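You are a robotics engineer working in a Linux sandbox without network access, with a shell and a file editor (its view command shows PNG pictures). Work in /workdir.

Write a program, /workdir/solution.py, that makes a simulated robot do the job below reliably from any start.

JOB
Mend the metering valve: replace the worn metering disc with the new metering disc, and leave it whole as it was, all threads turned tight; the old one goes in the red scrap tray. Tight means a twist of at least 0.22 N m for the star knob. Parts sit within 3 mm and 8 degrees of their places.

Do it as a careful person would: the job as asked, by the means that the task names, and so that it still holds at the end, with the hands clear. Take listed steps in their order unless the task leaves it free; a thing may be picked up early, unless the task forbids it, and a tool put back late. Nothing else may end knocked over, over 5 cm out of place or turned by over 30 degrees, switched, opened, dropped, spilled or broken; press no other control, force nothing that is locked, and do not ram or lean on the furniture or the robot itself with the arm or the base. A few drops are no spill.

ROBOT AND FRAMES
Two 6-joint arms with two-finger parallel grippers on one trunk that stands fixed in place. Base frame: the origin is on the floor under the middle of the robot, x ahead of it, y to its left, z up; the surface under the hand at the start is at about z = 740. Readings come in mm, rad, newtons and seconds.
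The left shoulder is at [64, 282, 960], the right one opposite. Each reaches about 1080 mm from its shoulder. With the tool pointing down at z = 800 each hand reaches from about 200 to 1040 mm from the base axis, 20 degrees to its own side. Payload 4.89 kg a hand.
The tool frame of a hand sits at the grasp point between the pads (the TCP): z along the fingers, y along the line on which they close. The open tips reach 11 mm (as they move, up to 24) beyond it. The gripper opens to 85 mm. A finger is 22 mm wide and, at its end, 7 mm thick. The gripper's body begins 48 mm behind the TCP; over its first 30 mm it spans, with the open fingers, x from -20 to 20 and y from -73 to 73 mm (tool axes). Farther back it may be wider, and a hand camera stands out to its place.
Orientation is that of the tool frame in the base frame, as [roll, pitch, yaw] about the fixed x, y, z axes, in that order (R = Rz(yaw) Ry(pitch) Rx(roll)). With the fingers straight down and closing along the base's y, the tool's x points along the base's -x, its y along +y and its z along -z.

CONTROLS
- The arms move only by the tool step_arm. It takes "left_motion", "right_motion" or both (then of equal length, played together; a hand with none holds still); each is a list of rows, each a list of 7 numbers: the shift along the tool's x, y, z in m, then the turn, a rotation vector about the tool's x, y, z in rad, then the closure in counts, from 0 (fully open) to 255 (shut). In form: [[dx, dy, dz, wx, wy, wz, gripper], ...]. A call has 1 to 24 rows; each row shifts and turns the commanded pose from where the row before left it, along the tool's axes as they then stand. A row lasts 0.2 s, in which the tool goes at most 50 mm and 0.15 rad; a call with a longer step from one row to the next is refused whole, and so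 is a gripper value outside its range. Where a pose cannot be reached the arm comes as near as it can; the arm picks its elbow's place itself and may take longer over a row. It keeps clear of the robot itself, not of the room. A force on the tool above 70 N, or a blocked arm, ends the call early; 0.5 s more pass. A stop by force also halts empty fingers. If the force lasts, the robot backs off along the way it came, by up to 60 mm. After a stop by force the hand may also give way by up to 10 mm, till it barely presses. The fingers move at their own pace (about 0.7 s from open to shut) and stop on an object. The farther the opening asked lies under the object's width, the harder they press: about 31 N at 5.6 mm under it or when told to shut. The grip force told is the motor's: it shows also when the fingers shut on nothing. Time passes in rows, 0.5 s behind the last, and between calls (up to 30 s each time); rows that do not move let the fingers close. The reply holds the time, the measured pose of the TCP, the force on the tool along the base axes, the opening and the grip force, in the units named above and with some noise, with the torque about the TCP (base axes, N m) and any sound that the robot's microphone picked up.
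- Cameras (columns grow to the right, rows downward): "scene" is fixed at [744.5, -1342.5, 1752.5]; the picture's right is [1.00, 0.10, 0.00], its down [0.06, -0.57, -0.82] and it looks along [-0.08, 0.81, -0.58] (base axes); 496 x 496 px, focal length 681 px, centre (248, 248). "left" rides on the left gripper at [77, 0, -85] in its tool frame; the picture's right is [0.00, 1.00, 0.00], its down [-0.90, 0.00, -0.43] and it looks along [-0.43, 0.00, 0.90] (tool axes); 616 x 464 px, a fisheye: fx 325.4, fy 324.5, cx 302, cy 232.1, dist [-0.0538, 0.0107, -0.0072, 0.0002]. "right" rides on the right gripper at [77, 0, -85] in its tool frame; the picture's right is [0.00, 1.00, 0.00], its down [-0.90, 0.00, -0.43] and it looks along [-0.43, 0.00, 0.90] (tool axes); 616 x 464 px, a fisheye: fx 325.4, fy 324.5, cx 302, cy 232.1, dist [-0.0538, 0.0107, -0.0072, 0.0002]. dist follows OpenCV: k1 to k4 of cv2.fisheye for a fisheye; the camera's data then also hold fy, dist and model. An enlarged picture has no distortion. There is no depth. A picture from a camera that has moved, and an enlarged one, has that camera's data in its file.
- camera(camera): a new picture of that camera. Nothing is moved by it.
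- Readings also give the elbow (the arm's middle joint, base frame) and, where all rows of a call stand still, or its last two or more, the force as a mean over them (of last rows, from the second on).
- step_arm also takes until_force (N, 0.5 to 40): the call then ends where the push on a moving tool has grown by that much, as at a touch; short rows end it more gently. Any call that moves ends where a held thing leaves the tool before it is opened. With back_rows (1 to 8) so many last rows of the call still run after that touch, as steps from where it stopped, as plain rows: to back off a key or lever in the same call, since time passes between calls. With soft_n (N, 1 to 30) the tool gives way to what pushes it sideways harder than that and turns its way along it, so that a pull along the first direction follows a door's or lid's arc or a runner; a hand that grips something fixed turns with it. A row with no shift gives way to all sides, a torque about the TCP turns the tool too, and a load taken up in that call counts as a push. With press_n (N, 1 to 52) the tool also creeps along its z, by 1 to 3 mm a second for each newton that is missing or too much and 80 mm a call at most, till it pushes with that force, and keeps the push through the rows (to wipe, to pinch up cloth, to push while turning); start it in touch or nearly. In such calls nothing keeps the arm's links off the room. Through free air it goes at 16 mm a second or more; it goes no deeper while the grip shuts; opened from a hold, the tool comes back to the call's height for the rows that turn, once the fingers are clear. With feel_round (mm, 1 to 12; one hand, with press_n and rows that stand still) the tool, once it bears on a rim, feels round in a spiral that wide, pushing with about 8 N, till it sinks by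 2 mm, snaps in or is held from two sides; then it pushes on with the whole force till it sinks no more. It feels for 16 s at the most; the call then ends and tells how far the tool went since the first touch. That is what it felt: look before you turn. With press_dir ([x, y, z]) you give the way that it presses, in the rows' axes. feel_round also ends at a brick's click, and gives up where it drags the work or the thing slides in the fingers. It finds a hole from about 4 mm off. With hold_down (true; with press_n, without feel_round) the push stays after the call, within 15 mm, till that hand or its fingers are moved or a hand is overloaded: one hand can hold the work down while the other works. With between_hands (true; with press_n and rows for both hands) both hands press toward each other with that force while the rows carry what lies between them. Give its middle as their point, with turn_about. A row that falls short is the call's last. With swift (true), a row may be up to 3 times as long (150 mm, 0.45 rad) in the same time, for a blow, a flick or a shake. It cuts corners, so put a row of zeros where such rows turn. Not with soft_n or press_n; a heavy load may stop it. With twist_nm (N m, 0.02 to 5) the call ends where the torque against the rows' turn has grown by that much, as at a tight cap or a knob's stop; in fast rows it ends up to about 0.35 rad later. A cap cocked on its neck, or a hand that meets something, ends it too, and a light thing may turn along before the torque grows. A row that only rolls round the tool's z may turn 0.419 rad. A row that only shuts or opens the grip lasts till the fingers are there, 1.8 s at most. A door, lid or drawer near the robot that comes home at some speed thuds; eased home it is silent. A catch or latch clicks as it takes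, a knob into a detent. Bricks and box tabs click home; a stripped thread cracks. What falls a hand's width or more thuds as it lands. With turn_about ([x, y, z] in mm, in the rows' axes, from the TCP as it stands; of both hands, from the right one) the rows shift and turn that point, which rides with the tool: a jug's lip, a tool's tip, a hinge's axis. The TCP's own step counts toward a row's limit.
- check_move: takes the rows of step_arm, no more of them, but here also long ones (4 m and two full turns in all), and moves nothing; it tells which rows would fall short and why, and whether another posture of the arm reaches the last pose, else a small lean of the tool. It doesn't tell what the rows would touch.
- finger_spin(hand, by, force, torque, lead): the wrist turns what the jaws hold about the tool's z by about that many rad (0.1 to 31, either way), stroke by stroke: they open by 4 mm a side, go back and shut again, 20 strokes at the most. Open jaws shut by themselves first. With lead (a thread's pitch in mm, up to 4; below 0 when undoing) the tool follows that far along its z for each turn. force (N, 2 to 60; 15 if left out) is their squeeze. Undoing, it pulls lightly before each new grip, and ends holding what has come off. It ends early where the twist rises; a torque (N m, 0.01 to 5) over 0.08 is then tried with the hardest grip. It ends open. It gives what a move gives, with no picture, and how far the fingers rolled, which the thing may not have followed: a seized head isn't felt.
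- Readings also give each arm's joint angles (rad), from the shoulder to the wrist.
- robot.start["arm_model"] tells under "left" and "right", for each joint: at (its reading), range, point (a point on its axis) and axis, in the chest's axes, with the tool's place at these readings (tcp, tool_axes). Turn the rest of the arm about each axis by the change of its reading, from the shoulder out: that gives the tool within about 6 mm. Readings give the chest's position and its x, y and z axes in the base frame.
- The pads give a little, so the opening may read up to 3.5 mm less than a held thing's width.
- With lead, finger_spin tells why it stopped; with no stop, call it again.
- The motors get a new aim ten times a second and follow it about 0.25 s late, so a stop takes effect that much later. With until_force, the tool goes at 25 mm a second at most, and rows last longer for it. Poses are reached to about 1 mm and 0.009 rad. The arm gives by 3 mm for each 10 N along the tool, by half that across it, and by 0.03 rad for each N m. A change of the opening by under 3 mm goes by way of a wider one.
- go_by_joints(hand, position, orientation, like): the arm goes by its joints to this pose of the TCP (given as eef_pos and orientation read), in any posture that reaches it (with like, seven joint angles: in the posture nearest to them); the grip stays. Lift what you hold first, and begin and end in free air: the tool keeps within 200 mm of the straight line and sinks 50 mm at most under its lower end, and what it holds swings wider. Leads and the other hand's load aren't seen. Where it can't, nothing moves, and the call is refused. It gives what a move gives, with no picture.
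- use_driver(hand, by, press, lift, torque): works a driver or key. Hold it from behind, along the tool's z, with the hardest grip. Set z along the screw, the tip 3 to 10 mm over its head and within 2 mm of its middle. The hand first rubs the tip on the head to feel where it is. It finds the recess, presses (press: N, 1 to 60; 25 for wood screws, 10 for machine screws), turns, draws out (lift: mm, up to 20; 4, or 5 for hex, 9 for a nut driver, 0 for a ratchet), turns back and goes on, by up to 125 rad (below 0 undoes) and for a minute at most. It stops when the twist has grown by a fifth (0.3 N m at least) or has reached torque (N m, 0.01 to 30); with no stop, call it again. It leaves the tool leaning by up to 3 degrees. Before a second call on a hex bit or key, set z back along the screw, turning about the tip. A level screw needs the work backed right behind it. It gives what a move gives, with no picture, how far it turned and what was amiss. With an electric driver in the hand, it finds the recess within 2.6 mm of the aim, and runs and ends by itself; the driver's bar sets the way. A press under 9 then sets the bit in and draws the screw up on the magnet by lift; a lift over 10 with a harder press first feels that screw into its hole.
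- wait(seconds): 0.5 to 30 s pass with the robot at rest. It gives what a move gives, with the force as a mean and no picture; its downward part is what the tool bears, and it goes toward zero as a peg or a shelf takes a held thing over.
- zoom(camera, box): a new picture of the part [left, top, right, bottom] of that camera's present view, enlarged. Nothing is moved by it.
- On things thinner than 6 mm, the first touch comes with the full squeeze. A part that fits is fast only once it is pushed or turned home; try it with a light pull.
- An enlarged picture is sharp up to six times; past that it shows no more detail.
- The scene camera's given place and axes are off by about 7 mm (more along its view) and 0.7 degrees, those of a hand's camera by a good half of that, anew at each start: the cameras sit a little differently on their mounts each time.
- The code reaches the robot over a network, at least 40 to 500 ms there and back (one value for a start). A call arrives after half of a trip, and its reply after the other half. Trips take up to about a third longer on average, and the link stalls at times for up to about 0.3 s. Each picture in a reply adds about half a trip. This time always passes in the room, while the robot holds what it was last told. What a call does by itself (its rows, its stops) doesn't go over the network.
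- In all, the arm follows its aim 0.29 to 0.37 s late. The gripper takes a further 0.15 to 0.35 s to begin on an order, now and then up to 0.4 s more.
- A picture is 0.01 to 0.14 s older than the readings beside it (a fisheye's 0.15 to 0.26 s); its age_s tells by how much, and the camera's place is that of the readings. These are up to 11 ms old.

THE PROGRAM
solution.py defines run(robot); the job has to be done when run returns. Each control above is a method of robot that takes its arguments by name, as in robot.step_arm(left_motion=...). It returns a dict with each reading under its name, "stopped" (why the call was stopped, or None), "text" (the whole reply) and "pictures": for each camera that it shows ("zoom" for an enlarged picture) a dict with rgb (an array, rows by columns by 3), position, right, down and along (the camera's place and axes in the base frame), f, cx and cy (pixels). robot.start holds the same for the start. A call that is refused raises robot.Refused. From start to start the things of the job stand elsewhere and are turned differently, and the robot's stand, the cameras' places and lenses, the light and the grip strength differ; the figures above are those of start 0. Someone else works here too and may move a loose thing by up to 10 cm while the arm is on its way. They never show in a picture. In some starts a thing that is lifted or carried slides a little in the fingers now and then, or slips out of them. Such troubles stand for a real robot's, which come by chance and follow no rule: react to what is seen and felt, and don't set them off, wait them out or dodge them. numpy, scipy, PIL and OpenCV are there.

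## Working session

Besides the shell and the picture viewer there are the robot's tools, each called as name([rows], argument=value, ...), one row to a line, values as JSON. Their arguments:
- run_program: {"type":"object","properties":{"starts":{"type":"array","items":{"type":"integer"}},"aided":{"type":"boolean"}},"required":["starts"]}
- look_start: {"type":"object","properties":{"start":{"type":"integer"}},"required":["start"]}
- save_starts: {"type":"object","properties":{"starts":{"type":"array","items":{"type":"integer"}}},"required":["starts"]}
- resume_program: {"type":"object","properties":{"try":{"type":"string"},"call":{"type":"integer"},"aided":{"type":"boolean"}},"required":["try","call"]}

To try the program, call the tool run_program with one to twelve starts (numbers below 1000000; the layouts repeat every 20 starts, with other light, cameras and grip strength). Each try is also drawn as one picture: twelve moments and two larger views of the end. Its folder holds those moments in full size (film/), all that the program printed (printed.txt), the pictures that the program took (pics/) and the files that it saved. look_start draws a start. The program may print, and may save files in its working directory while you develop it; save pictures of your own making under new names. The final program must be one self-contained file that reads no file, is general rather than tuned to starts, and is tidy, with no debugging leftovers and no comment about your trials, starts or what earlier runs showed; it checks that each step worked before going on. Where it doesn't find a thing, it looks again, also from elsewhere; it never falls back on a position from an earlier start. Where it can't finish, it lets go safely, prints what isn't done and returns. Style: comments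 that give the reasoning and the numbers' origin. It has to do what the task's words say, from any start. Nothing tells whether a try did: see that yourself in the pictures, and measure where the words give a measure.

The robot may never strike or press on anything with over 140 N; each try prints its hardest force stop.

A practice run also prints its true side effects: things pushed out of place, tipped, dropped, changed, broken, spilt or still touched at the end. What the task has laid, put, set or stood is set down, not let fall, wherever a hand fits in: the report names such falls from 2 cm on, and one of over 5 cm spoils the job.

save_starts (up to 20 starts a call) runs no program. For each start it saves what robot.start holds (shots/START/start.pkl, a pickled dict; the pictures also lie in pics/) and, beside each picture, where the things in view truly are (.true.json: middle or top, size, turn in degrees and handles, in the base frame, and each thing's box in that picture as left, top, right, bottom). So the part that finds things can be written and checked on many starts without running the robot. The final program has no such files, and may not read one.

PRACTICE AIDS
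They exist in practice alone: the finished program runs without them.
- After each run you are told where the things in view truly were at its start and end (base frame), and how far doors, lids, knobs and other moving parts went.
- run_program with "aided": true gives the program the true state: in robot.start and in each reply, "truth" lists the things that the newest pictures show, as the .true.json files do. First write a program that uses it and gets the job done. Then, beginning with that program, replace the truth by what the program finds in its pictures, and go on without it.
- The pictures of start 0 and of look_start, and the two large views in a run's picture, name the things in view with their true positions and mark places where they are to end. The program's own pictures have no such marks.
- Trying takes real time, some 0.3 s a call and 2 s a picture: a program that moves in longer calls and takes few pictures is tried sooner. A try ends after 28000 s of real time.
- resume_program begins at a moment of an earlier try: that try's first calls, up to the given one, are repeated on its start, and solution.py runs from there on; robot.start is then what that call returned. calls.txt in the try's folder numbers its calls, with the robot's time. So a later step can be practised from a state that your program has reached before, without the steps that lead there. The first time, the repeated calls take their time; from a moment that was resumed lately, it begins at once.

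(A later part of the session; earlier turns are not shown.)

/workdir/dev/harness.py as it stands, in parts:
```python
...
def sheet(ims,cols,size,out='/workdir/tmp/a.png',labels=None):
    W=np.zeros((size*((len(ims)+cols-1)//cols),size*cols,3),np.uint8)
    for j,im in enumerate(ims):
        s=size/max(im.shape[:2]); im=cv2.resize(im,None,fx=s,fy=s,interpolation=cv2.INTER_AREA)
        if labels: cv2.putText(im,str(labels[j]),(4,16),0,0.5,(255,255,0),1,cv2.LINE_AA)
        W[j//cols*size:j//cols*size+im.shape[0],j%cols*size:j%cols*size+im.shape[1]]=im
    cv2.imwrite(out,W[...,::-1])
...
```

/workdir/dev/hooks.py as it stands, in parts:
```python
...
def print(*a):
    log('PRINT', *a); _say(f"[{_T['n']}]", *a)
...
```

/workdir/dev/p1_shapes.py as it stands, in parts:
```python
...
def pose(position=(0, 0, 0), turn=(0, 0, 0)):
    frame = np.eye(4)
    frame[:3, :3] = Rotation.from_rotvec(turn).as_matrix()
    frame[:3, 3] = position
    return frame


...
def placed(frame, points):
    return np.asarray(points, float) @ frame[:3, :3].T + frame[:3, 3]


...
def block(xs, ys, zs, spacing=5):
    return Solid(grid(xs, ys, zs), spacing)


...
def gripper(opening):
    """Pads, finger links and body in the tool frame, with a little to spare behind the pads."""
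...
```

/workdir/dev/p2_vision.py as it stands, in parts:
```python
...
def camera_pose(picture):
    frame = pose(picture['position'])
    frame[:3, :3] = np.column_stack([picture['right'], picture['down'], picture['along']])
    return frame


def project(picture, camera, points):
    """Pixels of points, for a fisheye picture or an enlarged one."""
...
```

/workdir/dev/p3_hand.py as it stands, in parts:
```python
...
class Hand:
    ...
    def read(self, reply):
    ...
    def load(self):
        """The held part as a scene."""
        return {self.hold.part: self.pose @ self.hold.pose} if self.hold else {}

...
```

View /workdir/runs/015_start9/film.png

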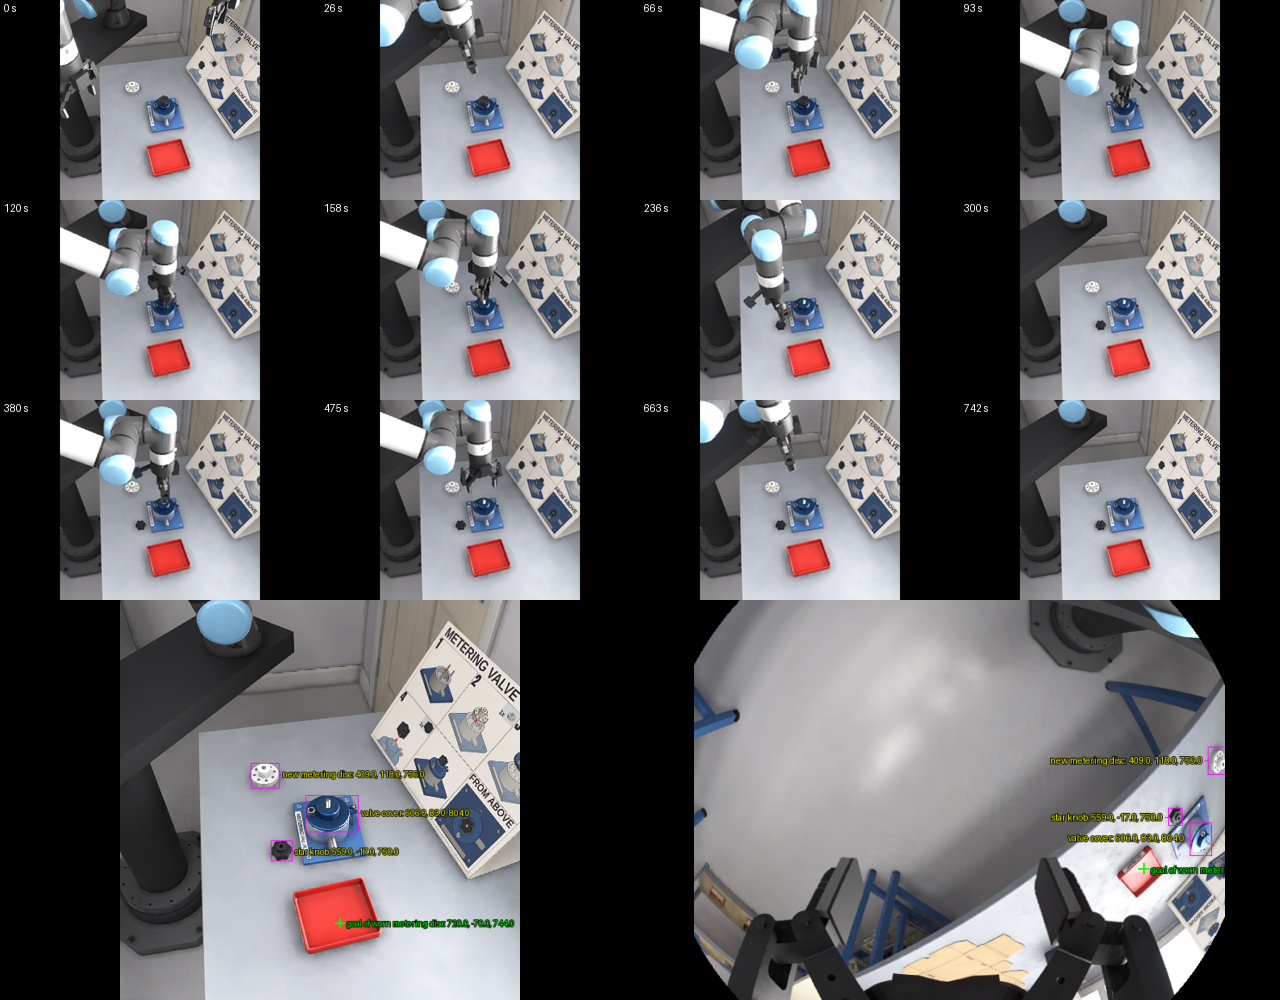

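```bash
cd /workdir/runs && for s in 0 5; do echo "=== $s"; n=$(grep -n "slipped" 015_start$s/log.txt | head -1 | cut -d: -f1); sed -n "$((n-9)),$((n+32))p" 015_start$s/log.txt | grep -v "fit_standing" | cut -c1-200; done
```

```text
=== 0
[ 88  191.9]     r  9r c81  p[601.1,5.4,869.6] q6 -0.32 w58.0 f[0.2,0.2,-0.2] tq[-0.04,0.0,0.01] 
[ 89  191.9]  best_fit fit025 valve cover 0.97 [600.9,5.8,791.8] tilt 0.2 yaw 45.2 mid [600.8,5.8,804.3] 0.2s  | true c [606.0, 12.0, 804.0] z [792.0, 817.0] tilt 0 yaw -45.0
[ 90  195.7]     r 12r c81 {'until_force': 6} p[601.1,6.8,821.5] q6 -0.31 w58.0 f[0.9,0.8,1.1] tq[-0.02,0.03,0.01] 
[ 91  197.8]     r  2r c255  p[601.0,6.8,821.7] q6 -0.31 w44.0 f[-0.1,0.0,0.1] tq[0.0,-0.02,0.01] 
[ 91  197.8] < grip hold [0.9,-0.7,29.9] axis [-0.004,0.002,-1.0] grip 44 tool tilt 0
[ 91  197.8] > lay_aside
[ 91  197.8] > lift
[ 92  201.6]     r 15r c255 {'until_force': 15} p[601.0,6.6,880.1] q6 -0.31 w44.0 f[0.6,-0.8,-2.1] tq[0.0,0.01,-0.02] 
[ 94  205.7]     r 14r c255  p[470.7,138.4,810.9] q6 -0.04 w0.0 f[-0.1,0.4,-0.5] tq[-0.02,0.0,-0.01] stopped in row 14 (right hand): the held thing left the tool; the commanded pose is now th
[ 94  205.7] PRINT The valve cover slipped out of the fingers; looking again.
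[ 94  205.7] > get_clear
[ 94  205.7] > let_go
[ 95  207.9]     r  7r c255  p[470.8,138.6,864.3] q6 -0.04 w0.0 f[0.1,-0.3,0.0] tq[0.01,0.02,0.01] 
[ 95  207.9] > find valve cover
[ 95  207.9] > search valve cover
[ 97  213.2]     r 17r c0  p[564.6,-25.6,1043.1] q6 -0.36 w85.2 f[0.3,-0.3,0.3] tq[-0.02,-0.01,-0.03] 
[ 98  213.2]  fit_leaflet fit026 leaflet 0.78 [762.2,129.0,741.4] tilt 0.6 yaw 40.2 mid [762.9,127.8,873.3] 1.5s  | true c [835.0, 194.0, 873.0] z [740.0, 1005.0] tilt 0 yaw -51.0
[ 99  213.2]  fit_loose fit028 valve cover 0.91 [483.2,120.8,739.5] tilt 0.0 yaw 44.7 mid [483.2,120.8,752.0] 1.1s  | true c [488.0, 128.0, 752.0] z [740.0, 765.0] tilt 0 yaw -45.0
[101  221.9]     r 15r c0  p[455.9,110.5,889.6] q6 0.39 w85.2 f[-0.2,0.4,-0.2] tq[0.02,0.0,0.0] 
[104  226.0]     r 12r c0  p[472.1,94.8,891.4] q6 -0.55 w85.2 f[0.0,-0.0,0.3] tq[-0.03,0.05,0.0] 
[105  226.0]  fit_loose fit029 valve cover 0.96 [482.9,121.0,740.0] tilt 0.2 yaw 44.6 mid [482.8,121.0,752.5] 2.5s  | true c [488.0, 128.0, 752.0] z [740.0, 765.0] tilt 0 yaw -45.0
[105  226.0] > bring worn metering disc
[105  226.0] > find worn metering disc
[107  231.6]     r 11r c0  p[583.8,1.0,904.9] q6 0.14 w85.2 f[0.1,-0.5,0.1] tq[-0.02,-0.01,0.01] 
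[110  235.6]     r 12r c0  p[594.2,-10.0,906.8] q6 -0.78 w85.2 f[0.1,-0.4,0.1] tq[0.01,-0.02,0.02] 
[111  235.6]   fit_on_stud  worn metering disc 0.99 [600.8,5.6,776.7] tilt 0.3 yaw 45.5 mid [600.7,5.6,792.7] 0.7s  | true c [601.0, 7.0, 792.0] z [776.0, 808.0] tilt 0 yaw -45.0
[111  235.6]  fit_loose fit030 worn metering disc 0.99 [600.8,5.6,776.7] tilt 0.3 yaw 45.5 mid [600.7,5.6,792.7] 1.1s  | true c [601.0, 7.0, 792.0] z [776.0, 808.0] tilt 0 yaw -45.0
[111  235.6] > find scrap tray
[113  240.2]     r 12r c0  p[688.5,-144.6,915.6] q6 -0.12 w85.2 f[-0.0,-0.2,0.1] tq[-0.01,0.04,0.01] 
[116  244.1]     r 12r c0  p[711.6,-170.1,913.8] q6 -1.06 w85.2 f[0.2,-0.3,0.0] tq[-0.02,0.01,-0.01] 
[117  244.1]  fit_loose fit031 scrap tray 0.89 [727.5,-132.8,740.5] tilt 0.1 yaw 116.4 mid [727.5,-132.8,751.5] 0.8s  | true c [727.0, -131.0, 751.0] z [740.0, 762.0] tilt 0 yaw -64.0
[117  244.1] > grip worn metering disc
[119  250.1]     r 15r c129  p[600.6,5.6,861.3] q6 -0.33 w41.9 f[-0.2,0.7,-0.2] tq[0.0,0.02,-0.02] 
[120  250.1]  best_fit fit032 worn metering disc 0.99 [600.5,5.3,777.0] tilt 0.3 yaw 45.6 mid [600.5,5.3,793.0] 0.1s  | true c [601.0, 7.0, 792.0] z [776.0, 808.0] tilt 0 yaw -45.0
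[121  253.8]     r 12r c129 {'until_force': 6} p[601.4,5.2,815.2] q6 -0.32 w41.9 f[-0.1,0.1,-0.5] tq[0.0,0.0,-0.02] 
[122  255.4]     r  2r c255  p[601.0,5.7,815.7] q6 -0.32 w28.0 f[-1.6,1.6,0.2] tq[0.07,0.07,0.04] 
[122  255.4] < grip hold [0.3,-0.2,39.0] axis [-0.003,0.007,-1.0] grip 28 tool tilt 0
[122  255.4] > discard
[122  255.4] > lift
[123  259.9]     r 19r c255 {'until_force': 15} p[602.3,5.3,888.9] q6 -0.32 w28.0 f[-0.6,-0.6,-0.4] tq[0.0,0.01,0.02] 
[125  263.7]     r 14r c255  p[728.0,-133.4,824.8] q6 -0.57 w28.0 f[0.2,-0.2,-0.5] tq[-0.01,0.01,-0.02] 
=== 5
[115  251.9] > grip worn metering disc
[117  258.4]     l 17r c129  p[480.6,30.6,858.2] q6 0.52 w42.0 f[0.3,0.3,-0.4] tq[-0.02,0.02,-0.02] 
[118  258.4]  best_fit fit026 worn metering disc 0.99 [480.5,29.9,775.7] tilt 0.2 yaw 0.7 mid [480.5,29.9,791.7] 0.1s  | true c [480.0, 30.0, 792.0] z [776.0, 808.0] tilt 0 yaw -90.0
[119  262.1]     l 11r c129 {'until_force': 6} p[478.8,26.9,815.7] q6 0.52 w42.0 f[-0.5,0.1,0.2] tq[0.01,0.02,0.0] 
[120  263.9]     l  2r c255  p[479.0,29.2,815.9] q6 0.52 w27.8 f[-0.7,5.8,1.1] tq[0.23,-0.01,0.02] 
[120  263.9] < grip hold [-1.8,0.3,40.5] axis [0.003,0.009,-1.0] grip 28 tool tilt 1
[120  263.9] > discard
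[120  263.9] > lift
[121  267.5]     l 19r c255 {'until_force': 15} p[480.4,29.8,855.5] q6 0.52 w7.7 f[1.3,2.6,0.9] tq[0.32,-0.07,-0.04] stopped in row 15 (left hand): the force on the tool changed by as much as was aske
[121  267.5] PRINT The worn metering disc slipped out of the fingers; looking again.
[121  267.5] > get_clear
[121  267.5] > let_go
[122  270.6]     l  8r c190  p[480.0,29.4,900.4] q6 0.52 w21.9 f[-0.2,-0.0,0.2] tq[0.01,0.01,-0.02] 
[122  270.6] > find worn metering disc
[122  270.6] > search worn metering disc
[124  274.8]     l 12r c0  p[429.5,29.6,1040.9] q6 0.60 w85.5 f[-0.4,0.1,0.3] tq[0.0,0.02,0.01] 
[125  274.8]  fit_leaflet fit027 leaflet 0.79 [644.9,10.8,739.0] tilt 0.7 yaw 15.2 mid [645.5,9.4,870.8] 1.6s  | true c [737.0, 37.0, 873.0] z [740.0, 1005.0] tilt 0 yaw -75.0
[126  274.8]   fit_on_stud  worn metering disc 0.98 [480.5,29.7,776.3] tilt 0.1 yaw 32.1 mid [480.5,29.8,792.3] 0.2s  | true c [480.0, 30.0, 792.0] z [776.0, 808.0] tilt 0 yaw -103.0
[126  274.8]  fit_loose fit028 worn metering disc 0.98 [480.5,29.7,776.3] tilt 0.1 yaw 32.1 mid [480.5,29.8,792.3] 0.4s  | true c [480.0, 30.0, 792.0] z [776.0, 808.0] tilt 0 yaw -103.0
[128  281.5]     l 11r c0  p[465.1,36.7,906.6] q6 0.07 w85.5 f[0.0,0.1,-0.6] tq[0.02,0.03,0.03] 
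[131  285.4]     l 12r c0  p[478.2,48.6,905.6] q6 -0.86 w85.5 f[-0.1,-0.1,0.1] tq[-0.01,-0.03,-0.02] 
[132  285.4]   fit_on_stud  worn metering disc 0.98 [480.5,29.6,775.4] tilt 0.4 yaw 32.6 mid [480.5,29.7,791.4] 0.3s  | true c [480.0, 30.0, 792.0] z [776.0, 808.0] tilt 0 yaw -103.0
[132  285.4]  fit_loose fit029 worn metering disc 0.98 [480.5,29.6,775.4] tilt 0.4 yaw 32.6 mid [480.5,29.7,791.4] 0.6s  | true c [480.0, 30.0, 792.0] z [776.0, 808.0] tilt 0 yaw -103.0
[132  285.4] > find scrap tray
[134  290.5]     l 15r c0  p[374.4,-159.6,913.2] q6 0.42 w85.5 f[-0.4,-0.4,0.1] tq[-0.02,0.0,0.03] 
[137  294.4]     l 12r c0  p[378.5,-194.2,913.4] q6 1.34 w85.5 f[0.1,-0.0,0.1] tq[-0.02,0.01,0.0] 
[138  294.4]  fit_loose fit030 scrap tray 0.79 [415.1,-177.4,739.3] tilt 0.1 yaw 122.9 mid [415.0,-177.4,750.3] 0.6s  | true c [414.0, -177.0, 751.0] z [740.0, 762.0] tilt 0 yaw -57.0
[138  294.4] > grip worn metering disc
[140  300.5]     l 17r c129  p[479.9,28.7,859.5] q6 0.30 w42.4 f[0.1,0.1,0.0] tq[0.02,-0.05,0.0] 
[141  300.5]  best_fit fit031 worn metering disc 0.99 [480.5,29.8,775.8] tilt 0.1 yaw 32.9 mid [480.5,29.9,791.8] 0.0s  | true c [480.0, 30.0, 792.0] z [776.0, 808.0] tilt 0 yaw -103.0
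[142  304.4]     l 12r c129 {'until_force': 6} p[479.4,30.6,816.1] q6 0.30 w42.4 f[0.0,1.0,0.0] tq[0.01,-0.01,0.02] 
[143  306.2]     l  2r c255  p[479.2,29.9,816.2] q6 0.30 w27.8 f[-0.0,0.2,0.5] tq[0.03,-0.01,0.0] 
[143  306.2] < grip hold [-1.3,-0.0,40.8] axis [-0.002,-0.001,-1.0] grip 28 tool tilt 0
[143  306.2] > discard
[143  306.2] > lift
[144  310.9]     l 19r c255 {'until_force': 15} p[478.5,30.6,889.0] q6 0.30 w27.8 f[-0.2,-0.5,0.1] tq[0.01,-0.05,-0.03] 
[146  315.1]     l 16r c255  p[415.2,-178.7,822.7] q6 0.84 w27.8 f[-0.2,-0.3,-0.4] tq[0.01,-0.02,0.02] 
[147  315.1] > set_down
[148  321.7]     l 24r c255 {'until_force': 3} p[414.6,-177.9,784.3] q6 0.84 w27.8 f[0.4,0.1,0.2] tq[-0.02,-0.05,0.01] stopped in row 24 (left hand): the force on the tool changed by as much as was as
[148  321.7] > let_go
[149  324.9]     l 10r c130  p[415.2,-178.8,862.8] q6 0.84 w41.6 f[-0.0,0.1,0.3] tq[0.0,-0.01,0.02] 
```

```bash
cd /workdir/runs && for s in 3 2 0 1 4 5 8; do echo "=== $s"; grep -E "< nudge|slide_down|check:" 015_start$s/log.txt | cut -c1-120 | awk '{printf "%s; ", $0} END {print ""}' | sed -e 's/\[[ 0-9.]*\] < //g' | cut -c1-700; done; sed -n '/> fasten/,$p' 015_start3/log.txt | tail -62 | cut -c1-175
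```

```text
=== 3
[155  342.9] > slide_down; slide_down True part at [0.1,0.3,35.9]; [181  397.1] > slide_down; slide_down True part at [-0.2,-0.0,51.3]; [207  448.5] > slide_down; slide_down True part at [-0.3,0.4,84.1]; nudge 0.110 w 37.2; nudge 0.161 w 36.9; nudge 0.320 w 36.9; nudge 0.279 w 36.9; nudge 0.429 w 36.9; nudge 0.519 w 37.4; 
=== 2
[154  357.6] > slide_down; slide_down True part at [-0.2,0.3,36.1]; [180  414.3] > slide_down; slide_down True part at [0.2,0.4,51.1]; [206  468.9] > slide_down; slide_down True part at [-0.2,0.6,84.1]; nudge 0.200 w 39.1; nudge 0.321 w 39.1; nudge 0.400 w 39.1; nudge 0.491 w 39.7; 
=== 0
[157  317.1] > slide_down; slide_down True part at [-0.4,0.0,36.3]; [185  368.7] > slide_down; slide_down True part at [0.1,0.6,51.6]; [210  414.3] > slide_down; slide_down True part at [-0.4,0.5,84.0]; nudge 0.159 w 36.7; nudge 0.190 w 36.7; nudge 0.379 w 36.7; nudge 0.282 w 36.7; nudge 0.489 w 36.7; nudge 0.498 w 37.4; 
=== 1
[156  317.0] > slide_down; slide_down True part at [0.4,0.7,36.0]; [185  368.7] > slide_down; slide_down True part at [0.7,0.2,51.6]; [211  416.0] > slide_down; slide_down True part at [-0.3,0.1,84.5]; nudge 0.180 w 39.2; nudge 0.240 w 39.2; nudge 0.389 w 39.2; nudge 0.460 w 39.2; nudge 0.540 w 39.6; 
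=== 4
[155  349.0] > slide_down; slide_down True part at [0.4,0.1,36.1]; [192  421.3] > slide_down; slide_down True part at [0.2,-0.0,52.1]; [217  473.2] > slide_down; slide_down True part at [-0.4,0.3,85.1]; nudge 0.159 w 37.2; nudge 0.162 w 37.2; nudge 0.290 w 36.8; nudge 0.368 w 36.8; nudge 0.540 w 36.8; nudge 0.579 w 37.0; 
=== 5
[178  373.0] > slide_down; slide_down True part at [0.3,0.9,35.9]; [206  426.1] > slide_down; slide_down True part at [0.4,0.0,55.0]; [234  477.1] > slide_down; slide_down True part at [-0.5,0.5,84.9]; nudge 0.061 w 37.1; nudge 0.162 w 37.1; nudge 0.053 w 36.8; nudge 0.273 w 36.8; nudge 0.266 w 36.8; nudge 0.513 w 36.8; nudge 0.474 w 37.1; 
=== 8
[154  320.6] > slide_down; slide_down True part at [0.1,0.5,36.4]; [180  369.7] > slide_down; slide_down True part at [0.6,0.3,51.9]; [205  417.0] > slide_down; slide_down True part at [-0.3,0.2,84.9]; nudge 0.000 w 37.7; nudge 0.220 w 37.4; nudge 0.340 w 37.4; nudge 0.200 w 37.4; nudge 0.330 w 36.8; nudge 0.521 w 36.8; nudge 0.561 w 36.8; 
[215  462.6] > grip star knob
[217  467.8]     l 11r c96  p[480.8,29.6,896.2] q6 0.52 w53.1 f[0.2,-0.1,-0.1] tq[0.01,-0.02,0.02] 
[218  467.8]  best_fit fit043 star knob 1.00 [479.8,29.6,824.7] tilt 0.2 yaw -0.0 mid [479.8,29.6,835.2] 0.0s  | true c [480.0, 30.0, 835.0] z [824.0, 845.0] tilt 0 yaw 180.0
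[219  472.0]     l 12r c96 {'until_force': 6} p[479.3,29.3,851.4] q6 0.52 w53.1 f[-0.2,-0.4,0.1] tq[0.03,-0.01,-0.01] 
[220  474.6]     l  2r c255  p[479.6,30.0,851.6] q6 0.52 w39.8 f[0.0,0.5,0.1] tq[0.01,-0.01,-0.03] 
[220  474.6] < grip hold [-0.5,-0.8,26.7] axis [-0.002,0.002,-1.0] grip 39 tool tilt 0
[220  474.6] > fasten
[221  476.2]     l  4r c255 {'until_force': 3} p[479.6,30.0,851.6] q6 0.52 w39.8 f[0.0,-1.2,-0.3] tq[-0.02,-0.05,-0.03] stopped in row 4 (left hand): the force on the tool cha
[222  478.7]     l  8r c255 {'twist_nm': 0.13} p[480.2,29.8,851.0] q6 -2.62 w39.8 f[1.5,3.3,-0.1] tq[-0.05,0.05,0.03] 
[223  482.8]     l 15r c96  p[479.7,29.0,851.2] q6 2.62 w53.4 f[0.3,-0.3,0.7] tq[-0.01,0.0,-0.01] 
[224  485.2]     l  2r c255  p[480.2,29.4,851.4] q6 2.62 w38.9 f[2.4,0.1,1.4] tq[-0.07,0.05,-0.04] 
[225  488.9]     l 14r c255 {'twist_nm': 0.13} p[479.6,29.9,850.1] q6 -2.62 w36.7 f[1.1,1.3,2.0] tq[0.02,0.01,0.06] 
[226  490.6]     l  4r c255 {'until_force': 5} p[479.6,29.9,850.1] q6 -2.62 w37.2 f[-0.7,1.1,0.0] tq[0.05,-0.03,-0.03] stopped in row 4 (left hand): the force on the tool chan
[227  494.9]     l 15r c96  p[479.4,29.1,850.0] q6 2.62 w52.5 f[0.0,0.5,0.1] tq[-0.01,-0.03,0.01] 
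[228  496.9]     l  2r c255  p[480.2,29.6,850.2] q6 2.62 w39.5 f[0.5,0.4,0.3] tq[-0.02,-0.01,0.04] 
[229  500.6]     l 14r c255 {'twist_nm': 0.13} p[480.4,30.2,849.0] q6 -2.62 w39.5 f[0.3,2.7,2.2] tq[0.02,-0.03,0.04] 
[230  505.1]     l 15r c96  p[479.3,29.0,848.3] q6 2.62 w53.5 f[0.3,0.5,0.1] tq[0.02,-0.04,-0.01] 
[231  507.7]     l  2r c255  p[480.3,29.5,848.9] q6 2.62 w39.7 f[2.6,1.7,0.1] tq[-0.03,0.01,0.01] 
[232  511.4]     l 14r c255 {'twist_nm': 0.13} p[480.5,30.0,847.7] q6 -2.62 w39.7 f[3.7,3.6,2.0] tq[0.01,0.05,0.03] 
[233  516.1]     l 15r c96  p[479.8,29.2,847.0] q6 2.62 w53.2 f[-0.4,0.0,-0.3] tq[0.04,-0.01,0.0] 
[234  518.7]     l  2r c255  p[480.5,29.3,847.2] q6 2.62 w37.0 f[0.7,0.4,0.0] tq[0.01,0.02,-0.01] 
[235  522.4]     l 14r c255 {'twist_nm': 0.13} p[480.6,30.2,846.2] q6 -2.62 w37.0 f[3.1,3.3,2.6] tq[0.02,0.05,0.04] 
[236  527.2]     l 15r c96  p[479.7,29.2,845.6] q6 2.62 w53.1 f[0.1,-0.8,-0.1] tq[0.02,0.05,-0.01] 
[237  529.1]     l  2r c255  p[480.4,29.3,846.0] q6 2.62 w39.2 f[1.3,0.7,0.6] tq[0.05,0.03,0.05] 
[238  532.8]     l 14r c255 {'twist_nm': 0.13} p[480.5,30.1,844.8] q6 -2.62 w39.2 f[2.7,2.4,2.4] tq[0.01,0.06,0.03] 
[239  537.6]     l 15r c96  p[479.4,29.3,846.0] q6 2.62 w52.8 f[-0.2,0.0,0.6] tq[0.0,-0.02,0.0] 
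[240  539.5]     l  2r c255  p[480.3,29.5,846.2] q6 2.62 w39.7 f[1.2,0.8,0.4] tq[0.03,-0.03,-0.02] 
[241  545.4]     l 24r c255 {'twist_nm': 0.13} p[480.1,30.6,845.4] q6 -0.98 w39.7 f[0.5,3.4,0.8] tq[-0.02,0.01,0.03] 
[242  548.5]     l 11r c255 {'twist_nm': 0.13} p[480.6,30.1,845.0] q6 -2.62 w39.7 f[4.4,0.6,0.1] tq[0.0,0.04,0.06] 
[243  553.3]     l 15r c96  p[479.4,29.1,845.7] q6 2.62 w53.2 f[-0.5,1.0,0.3] tq[0.0,0.01,-0.01] 
[244  555.8]     l  2r c255  p[480.1,29.6,845.7] q6 2.62 w37.2 f[2.0,-0.5,0.1] tq[0.04,-0.07,-0.02] 
[245  561.5]     l 24r c255 {'twist_nm': 0.13} p[479.9,30.3,845.3] q6 -0.77 w37.2 f[3.1,-1.4,-0.6] tq[0.4,-0.16,-0.11] stopped in row 24 (left hand): the torque grew by the am
[245  561.5] > nudge
[246  562.5]     l  1r c255  p[479.9,30.3,845.3] q6 -0.82 w37.2 f[1.9,0.0,0.1] tq[0.34,-0.13,0.11] 
[246  562.5] < nudge 0.110 w 37.2
[247  563.6]     l 12r c255 {'twist_nm': 0.13} p[479.9,30.3,845.3] q6 -0.85 w37.2 f[1.1,-1.3,-0.4] tq[0.32,-0.43,-0.2] stopped in row 2 (left hand): the torque grew by the amo
[247  563.6] > nudge
[248  564.8]     l  1r c255  p[480.0,30.3,845.3] q6 -0.90 w36.9 f[1.0,-0.9,0.6] tq[0.28,-0.47,0.16] 
[248  564.8] < nudge 0.161 w 36.9
[248  564.8] > tighten
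[248  564.8] > nudge
[249  565.9]     l  1r c255  p[480.0,30.2,845.3] q6 -0.97 w36.9 f[3.1,-1.4,0.3] tq[0.29,-0.27,0.32] 
[249  565.9] < nudge 0.320 w 36.9
[249  565.9] > nudge
[250  567.1]     l  1r c255  p[480.0,30.2,845.2] q6 -1.03 w36.9 f[1.2,-1.1,0.2] tq[0.02,0.66,0.28] 
[250  567.1] < nudge 0.279 w 36.9
[250  567.1] > nudge
[251  568.3]     l  1r c255  p[480.0,30.2,845.0] q6 -1.10 w36.9 f[-2.8,0.3,2.8] tq[0.2,0.5,0.43] 
[251  568.3] < nudge 0.429 w 36.9
[251  568.3] > nudge
[252  569.4]     l  1r c255  p[480.0,30.2,844.9] q6 -1.17 w37.4 f[1.8,-0.8,-0.2] tq[0.25,0.64,0.52] 
[252  569.4] < nudge 0.519 w 37.4
[252  569.4] > let_go
[253  572.3]     l  8r c101  p[479.8,30.5,890.3] q6 -1.19 w51.3 f[-0.2,0.1,-0.1] tq[0.0,-0.02,-0.01] 
[253  572.3] > find star knob
[255  577.3]     l 15r c0  p[466.9,35.5,932.9] q6 0.07 w85.5 f[0.1,0.1,-0.0] tq[0.0,0.02,0.0] 
[258  581.8]     l 12r c0  p[467.6,24.5,933.4] q6 0.98 w85.5 f[0.1,-0.2,0.0] tq[0.0,-0.01,0.02] 
[259  581.8]   fit_on_stud  star knob 1.00 [479.9,29.4,816.8] tilt 0.2 yaw 32.1 mid [479.9,29.4,827.3] 0.3s  | true c [480.0, 30.0, 827.0] z [817.0, 838.0] tilt 0 yaw 152.0
[259  581.8]  fit_loose fit044 star knob 1.00 [479.9,29.4,816.8] tilt 0.2 yaw 32.1 mid [479.9,29.4,827.3] 0.6s  | true c [480.0, 30.0, 827.0] z [817.0, 838.0] tilt 0 yaw 152.0
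[259  581.8] PRINT The new disc is in, the valve is closed and the worn disc is in the scrap tray.
[260  585.1]     l  6r c0  p[466.2,24.8,1088.0] q6 0.98 w85.5 f[-0.2,0.2,1.0] tq[0.0,-0.02,0.01] 
[261  590.4]     l 22r c0  p[399.4,550.0,1091.0] q6 -0.74 w85.5 f[-0.2,0.6,-0.1] tq[0.04,-0.01,-0.02] 
```

```bash
cd /workdir && cat dev/harness.py | head -60; ls shots/0 shots/0/pics; python - <<'E'
import pickle
s=pickle.load(open('/workdir/shots/0/start.pkl','rb'))
print(s['arm_model']['right'])
E
```

```text
import sys,pickle,time,types; sys.path.insert(0,'/workdir')
src=open('/workdir/dev/p1_shapes.py').read()+open('/workdir/dev/p2_vision.py').read()
exec(compile(src,'prog','exec'))
class FH:
    def __init__(s): s.mount=np.eye(4)
def mk(p,h,w=None):
    h.pose=pose(p['tcp']); h.pose[:3,:3]=p['R']; h.opening=p.get('w',85) if w is None else w
    return View(p,h)
def tpose(t,dy=0): return standing([*t['centre'][:2],t['foot_top_z'][0]],np.radians(t['yaw']+dy))
def draw(view,scene,only=None,size=None,fingers=False):
    im=view.rgb.copy()
    for th,fr in scene.items():
        if only and th not in only: continue
        e=view.seen_edges(th.edges,fr,scene); miss=view.match(e,fr)[1]
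        for (u,v),m in zip(view.pixels(placed(fr,e[:,:3])),miss): cv2.circle(im,(int(u*16),int(v*16)),22,(0,255,0) if m<0.8 else (255,0,255),-1,cv2.LINE_AA,4)
    if fingers:
        for th,fr in view.fingers.items():
            for so in th.solids[1:]: cv2.polylines(im,[cv2.convexHull(view.pixels(placed(fr,so.skin)).clip(-2000,2000).astype(np.int32))],True,(255,255,0),1)
    return im
def sheet(ims,cols,size,out='/workdir/tmp/a.png',labels=None):
    W=np.zeros((size*((len(ims)+cols-1)//cols),size*cols,3),np.uint8)
    for j,im in enumerate(ims):
        s=size/max(im.shape[:2]); im=cv2.resize(im,None,fx=s,fy=s,interpolation=cv2.INTER_AREA)
        if labels: cv2.putText(im,str(labels[j]),(4,16),0,0.5,(255,255,0),1,cv2.LINE_AA)
        W[j//cols*size:j//cols*size+im.shape[0],j%cols*size:j%cols*size+im.shape[1]]=im
    cv2.imwrite(out,W[...,::-1])
def err(T,G,per=TURN): return np.r_[T[:3,3]-G[:3,3],tilt_of(T)/DEG,wrapped(yaw_of(T)-yaw_of(G),per)/DEG].round(2)
np.set_printoptions(suppress=True,linewidth=200)
shots/0:
pics
start.pkl

shots/0/pics:
000_left.json
000_left.png
000_left.true.json
000_right.json
000_right.png
000_right.true.json
000_scene.json
000_scene.png
000_scene.true.json
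{'at': [-0.09355, 0.24068, 0.0, 1.46381, 1.70449, 1.5708, -0.09355], 'range': [[-2.96706, 2.96706], [-1.65806, 1.95477], [0.0, 0.0], [0.03491, 2.86234], [-1.15192, 4.76475], [-2.96706, 2.96706], [-3.05433, 3.05433]], 'point': [[60.0, -420.0, 0.0], [72.9, -282.6, 0.0], [72.9, -282.6, 0.0], [161.5, -422.5, 412.7], [548.3, -458.8, 360.5], [560.2, -332.3, 360.5], [659.7, -341.7, 260.5]], 'axis': [[0.0, 0.0, 1.0], [0.0934, 0.9956, 0.0], [0.0, 0.0, 0.0], [0.0934, 0.9956, 0.0], [-0.0934, -0.9956, 0.0], [-0.9956, 0.0934, 0.0], [0.0, 0.0, -1.0]], 'slides': [False, False, False, False, False, False, False], 'tcp': [659.7, -341.7, 118.4], 'tool_axes': [[-1.0, 0.0, 0.0], [0.0, 1.0, 0.0], [0.0, 0.0, -1.0]]}
```

```bash
cd /workdir && cat > dev/t_fit.py <<'E'
exec(open('/workdir/dev/harness.py').read())
ims=[]
for n in (0,3,5,8,12,16):
    s=pickle.load(open(f'/workdir/shots/{n}/start.pkl','rb')); p=s['pictures']['scene']
    for side in ('left','right'):
        T=pose(s[side+'_eef_pos'],Rotation.from_euler('xyz',s[side+'_orientation']).as_rotvec())
        c=project(p,camera_pose(p),placed(T,(0,0,-90)))
        if not (40<c[0]<456 and 40<c[1]<456): continue
        k=5; M=np.array([[k,0,250-k*c[0]],[0,k,250-k*c[1]]]); im=cv2.warpAffine(np.asarray(p['rgb']),M,(500,500),flags=cv2.INTER_CUBIC)
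        for so,col in [(block((40,105),(-28,28),(-130,-62)),(255,255,0)),(block((-85,-38),(-35,35),(-160,-75)),(0,255,0)),(gripper(85).solids[0],(255,0,255))]:
            px=(project(p,camera_pose(p),placed(T,so.corners))-c)*k+250
            cv2.polylines(im,[cv2.convexHull(px.astype(np.int32))],True,col,1)
        ims.append(im)
print(len(ims)); sheet(ims[:6],3,420)
E
python dev/t_fit.py
```

```text
6
```

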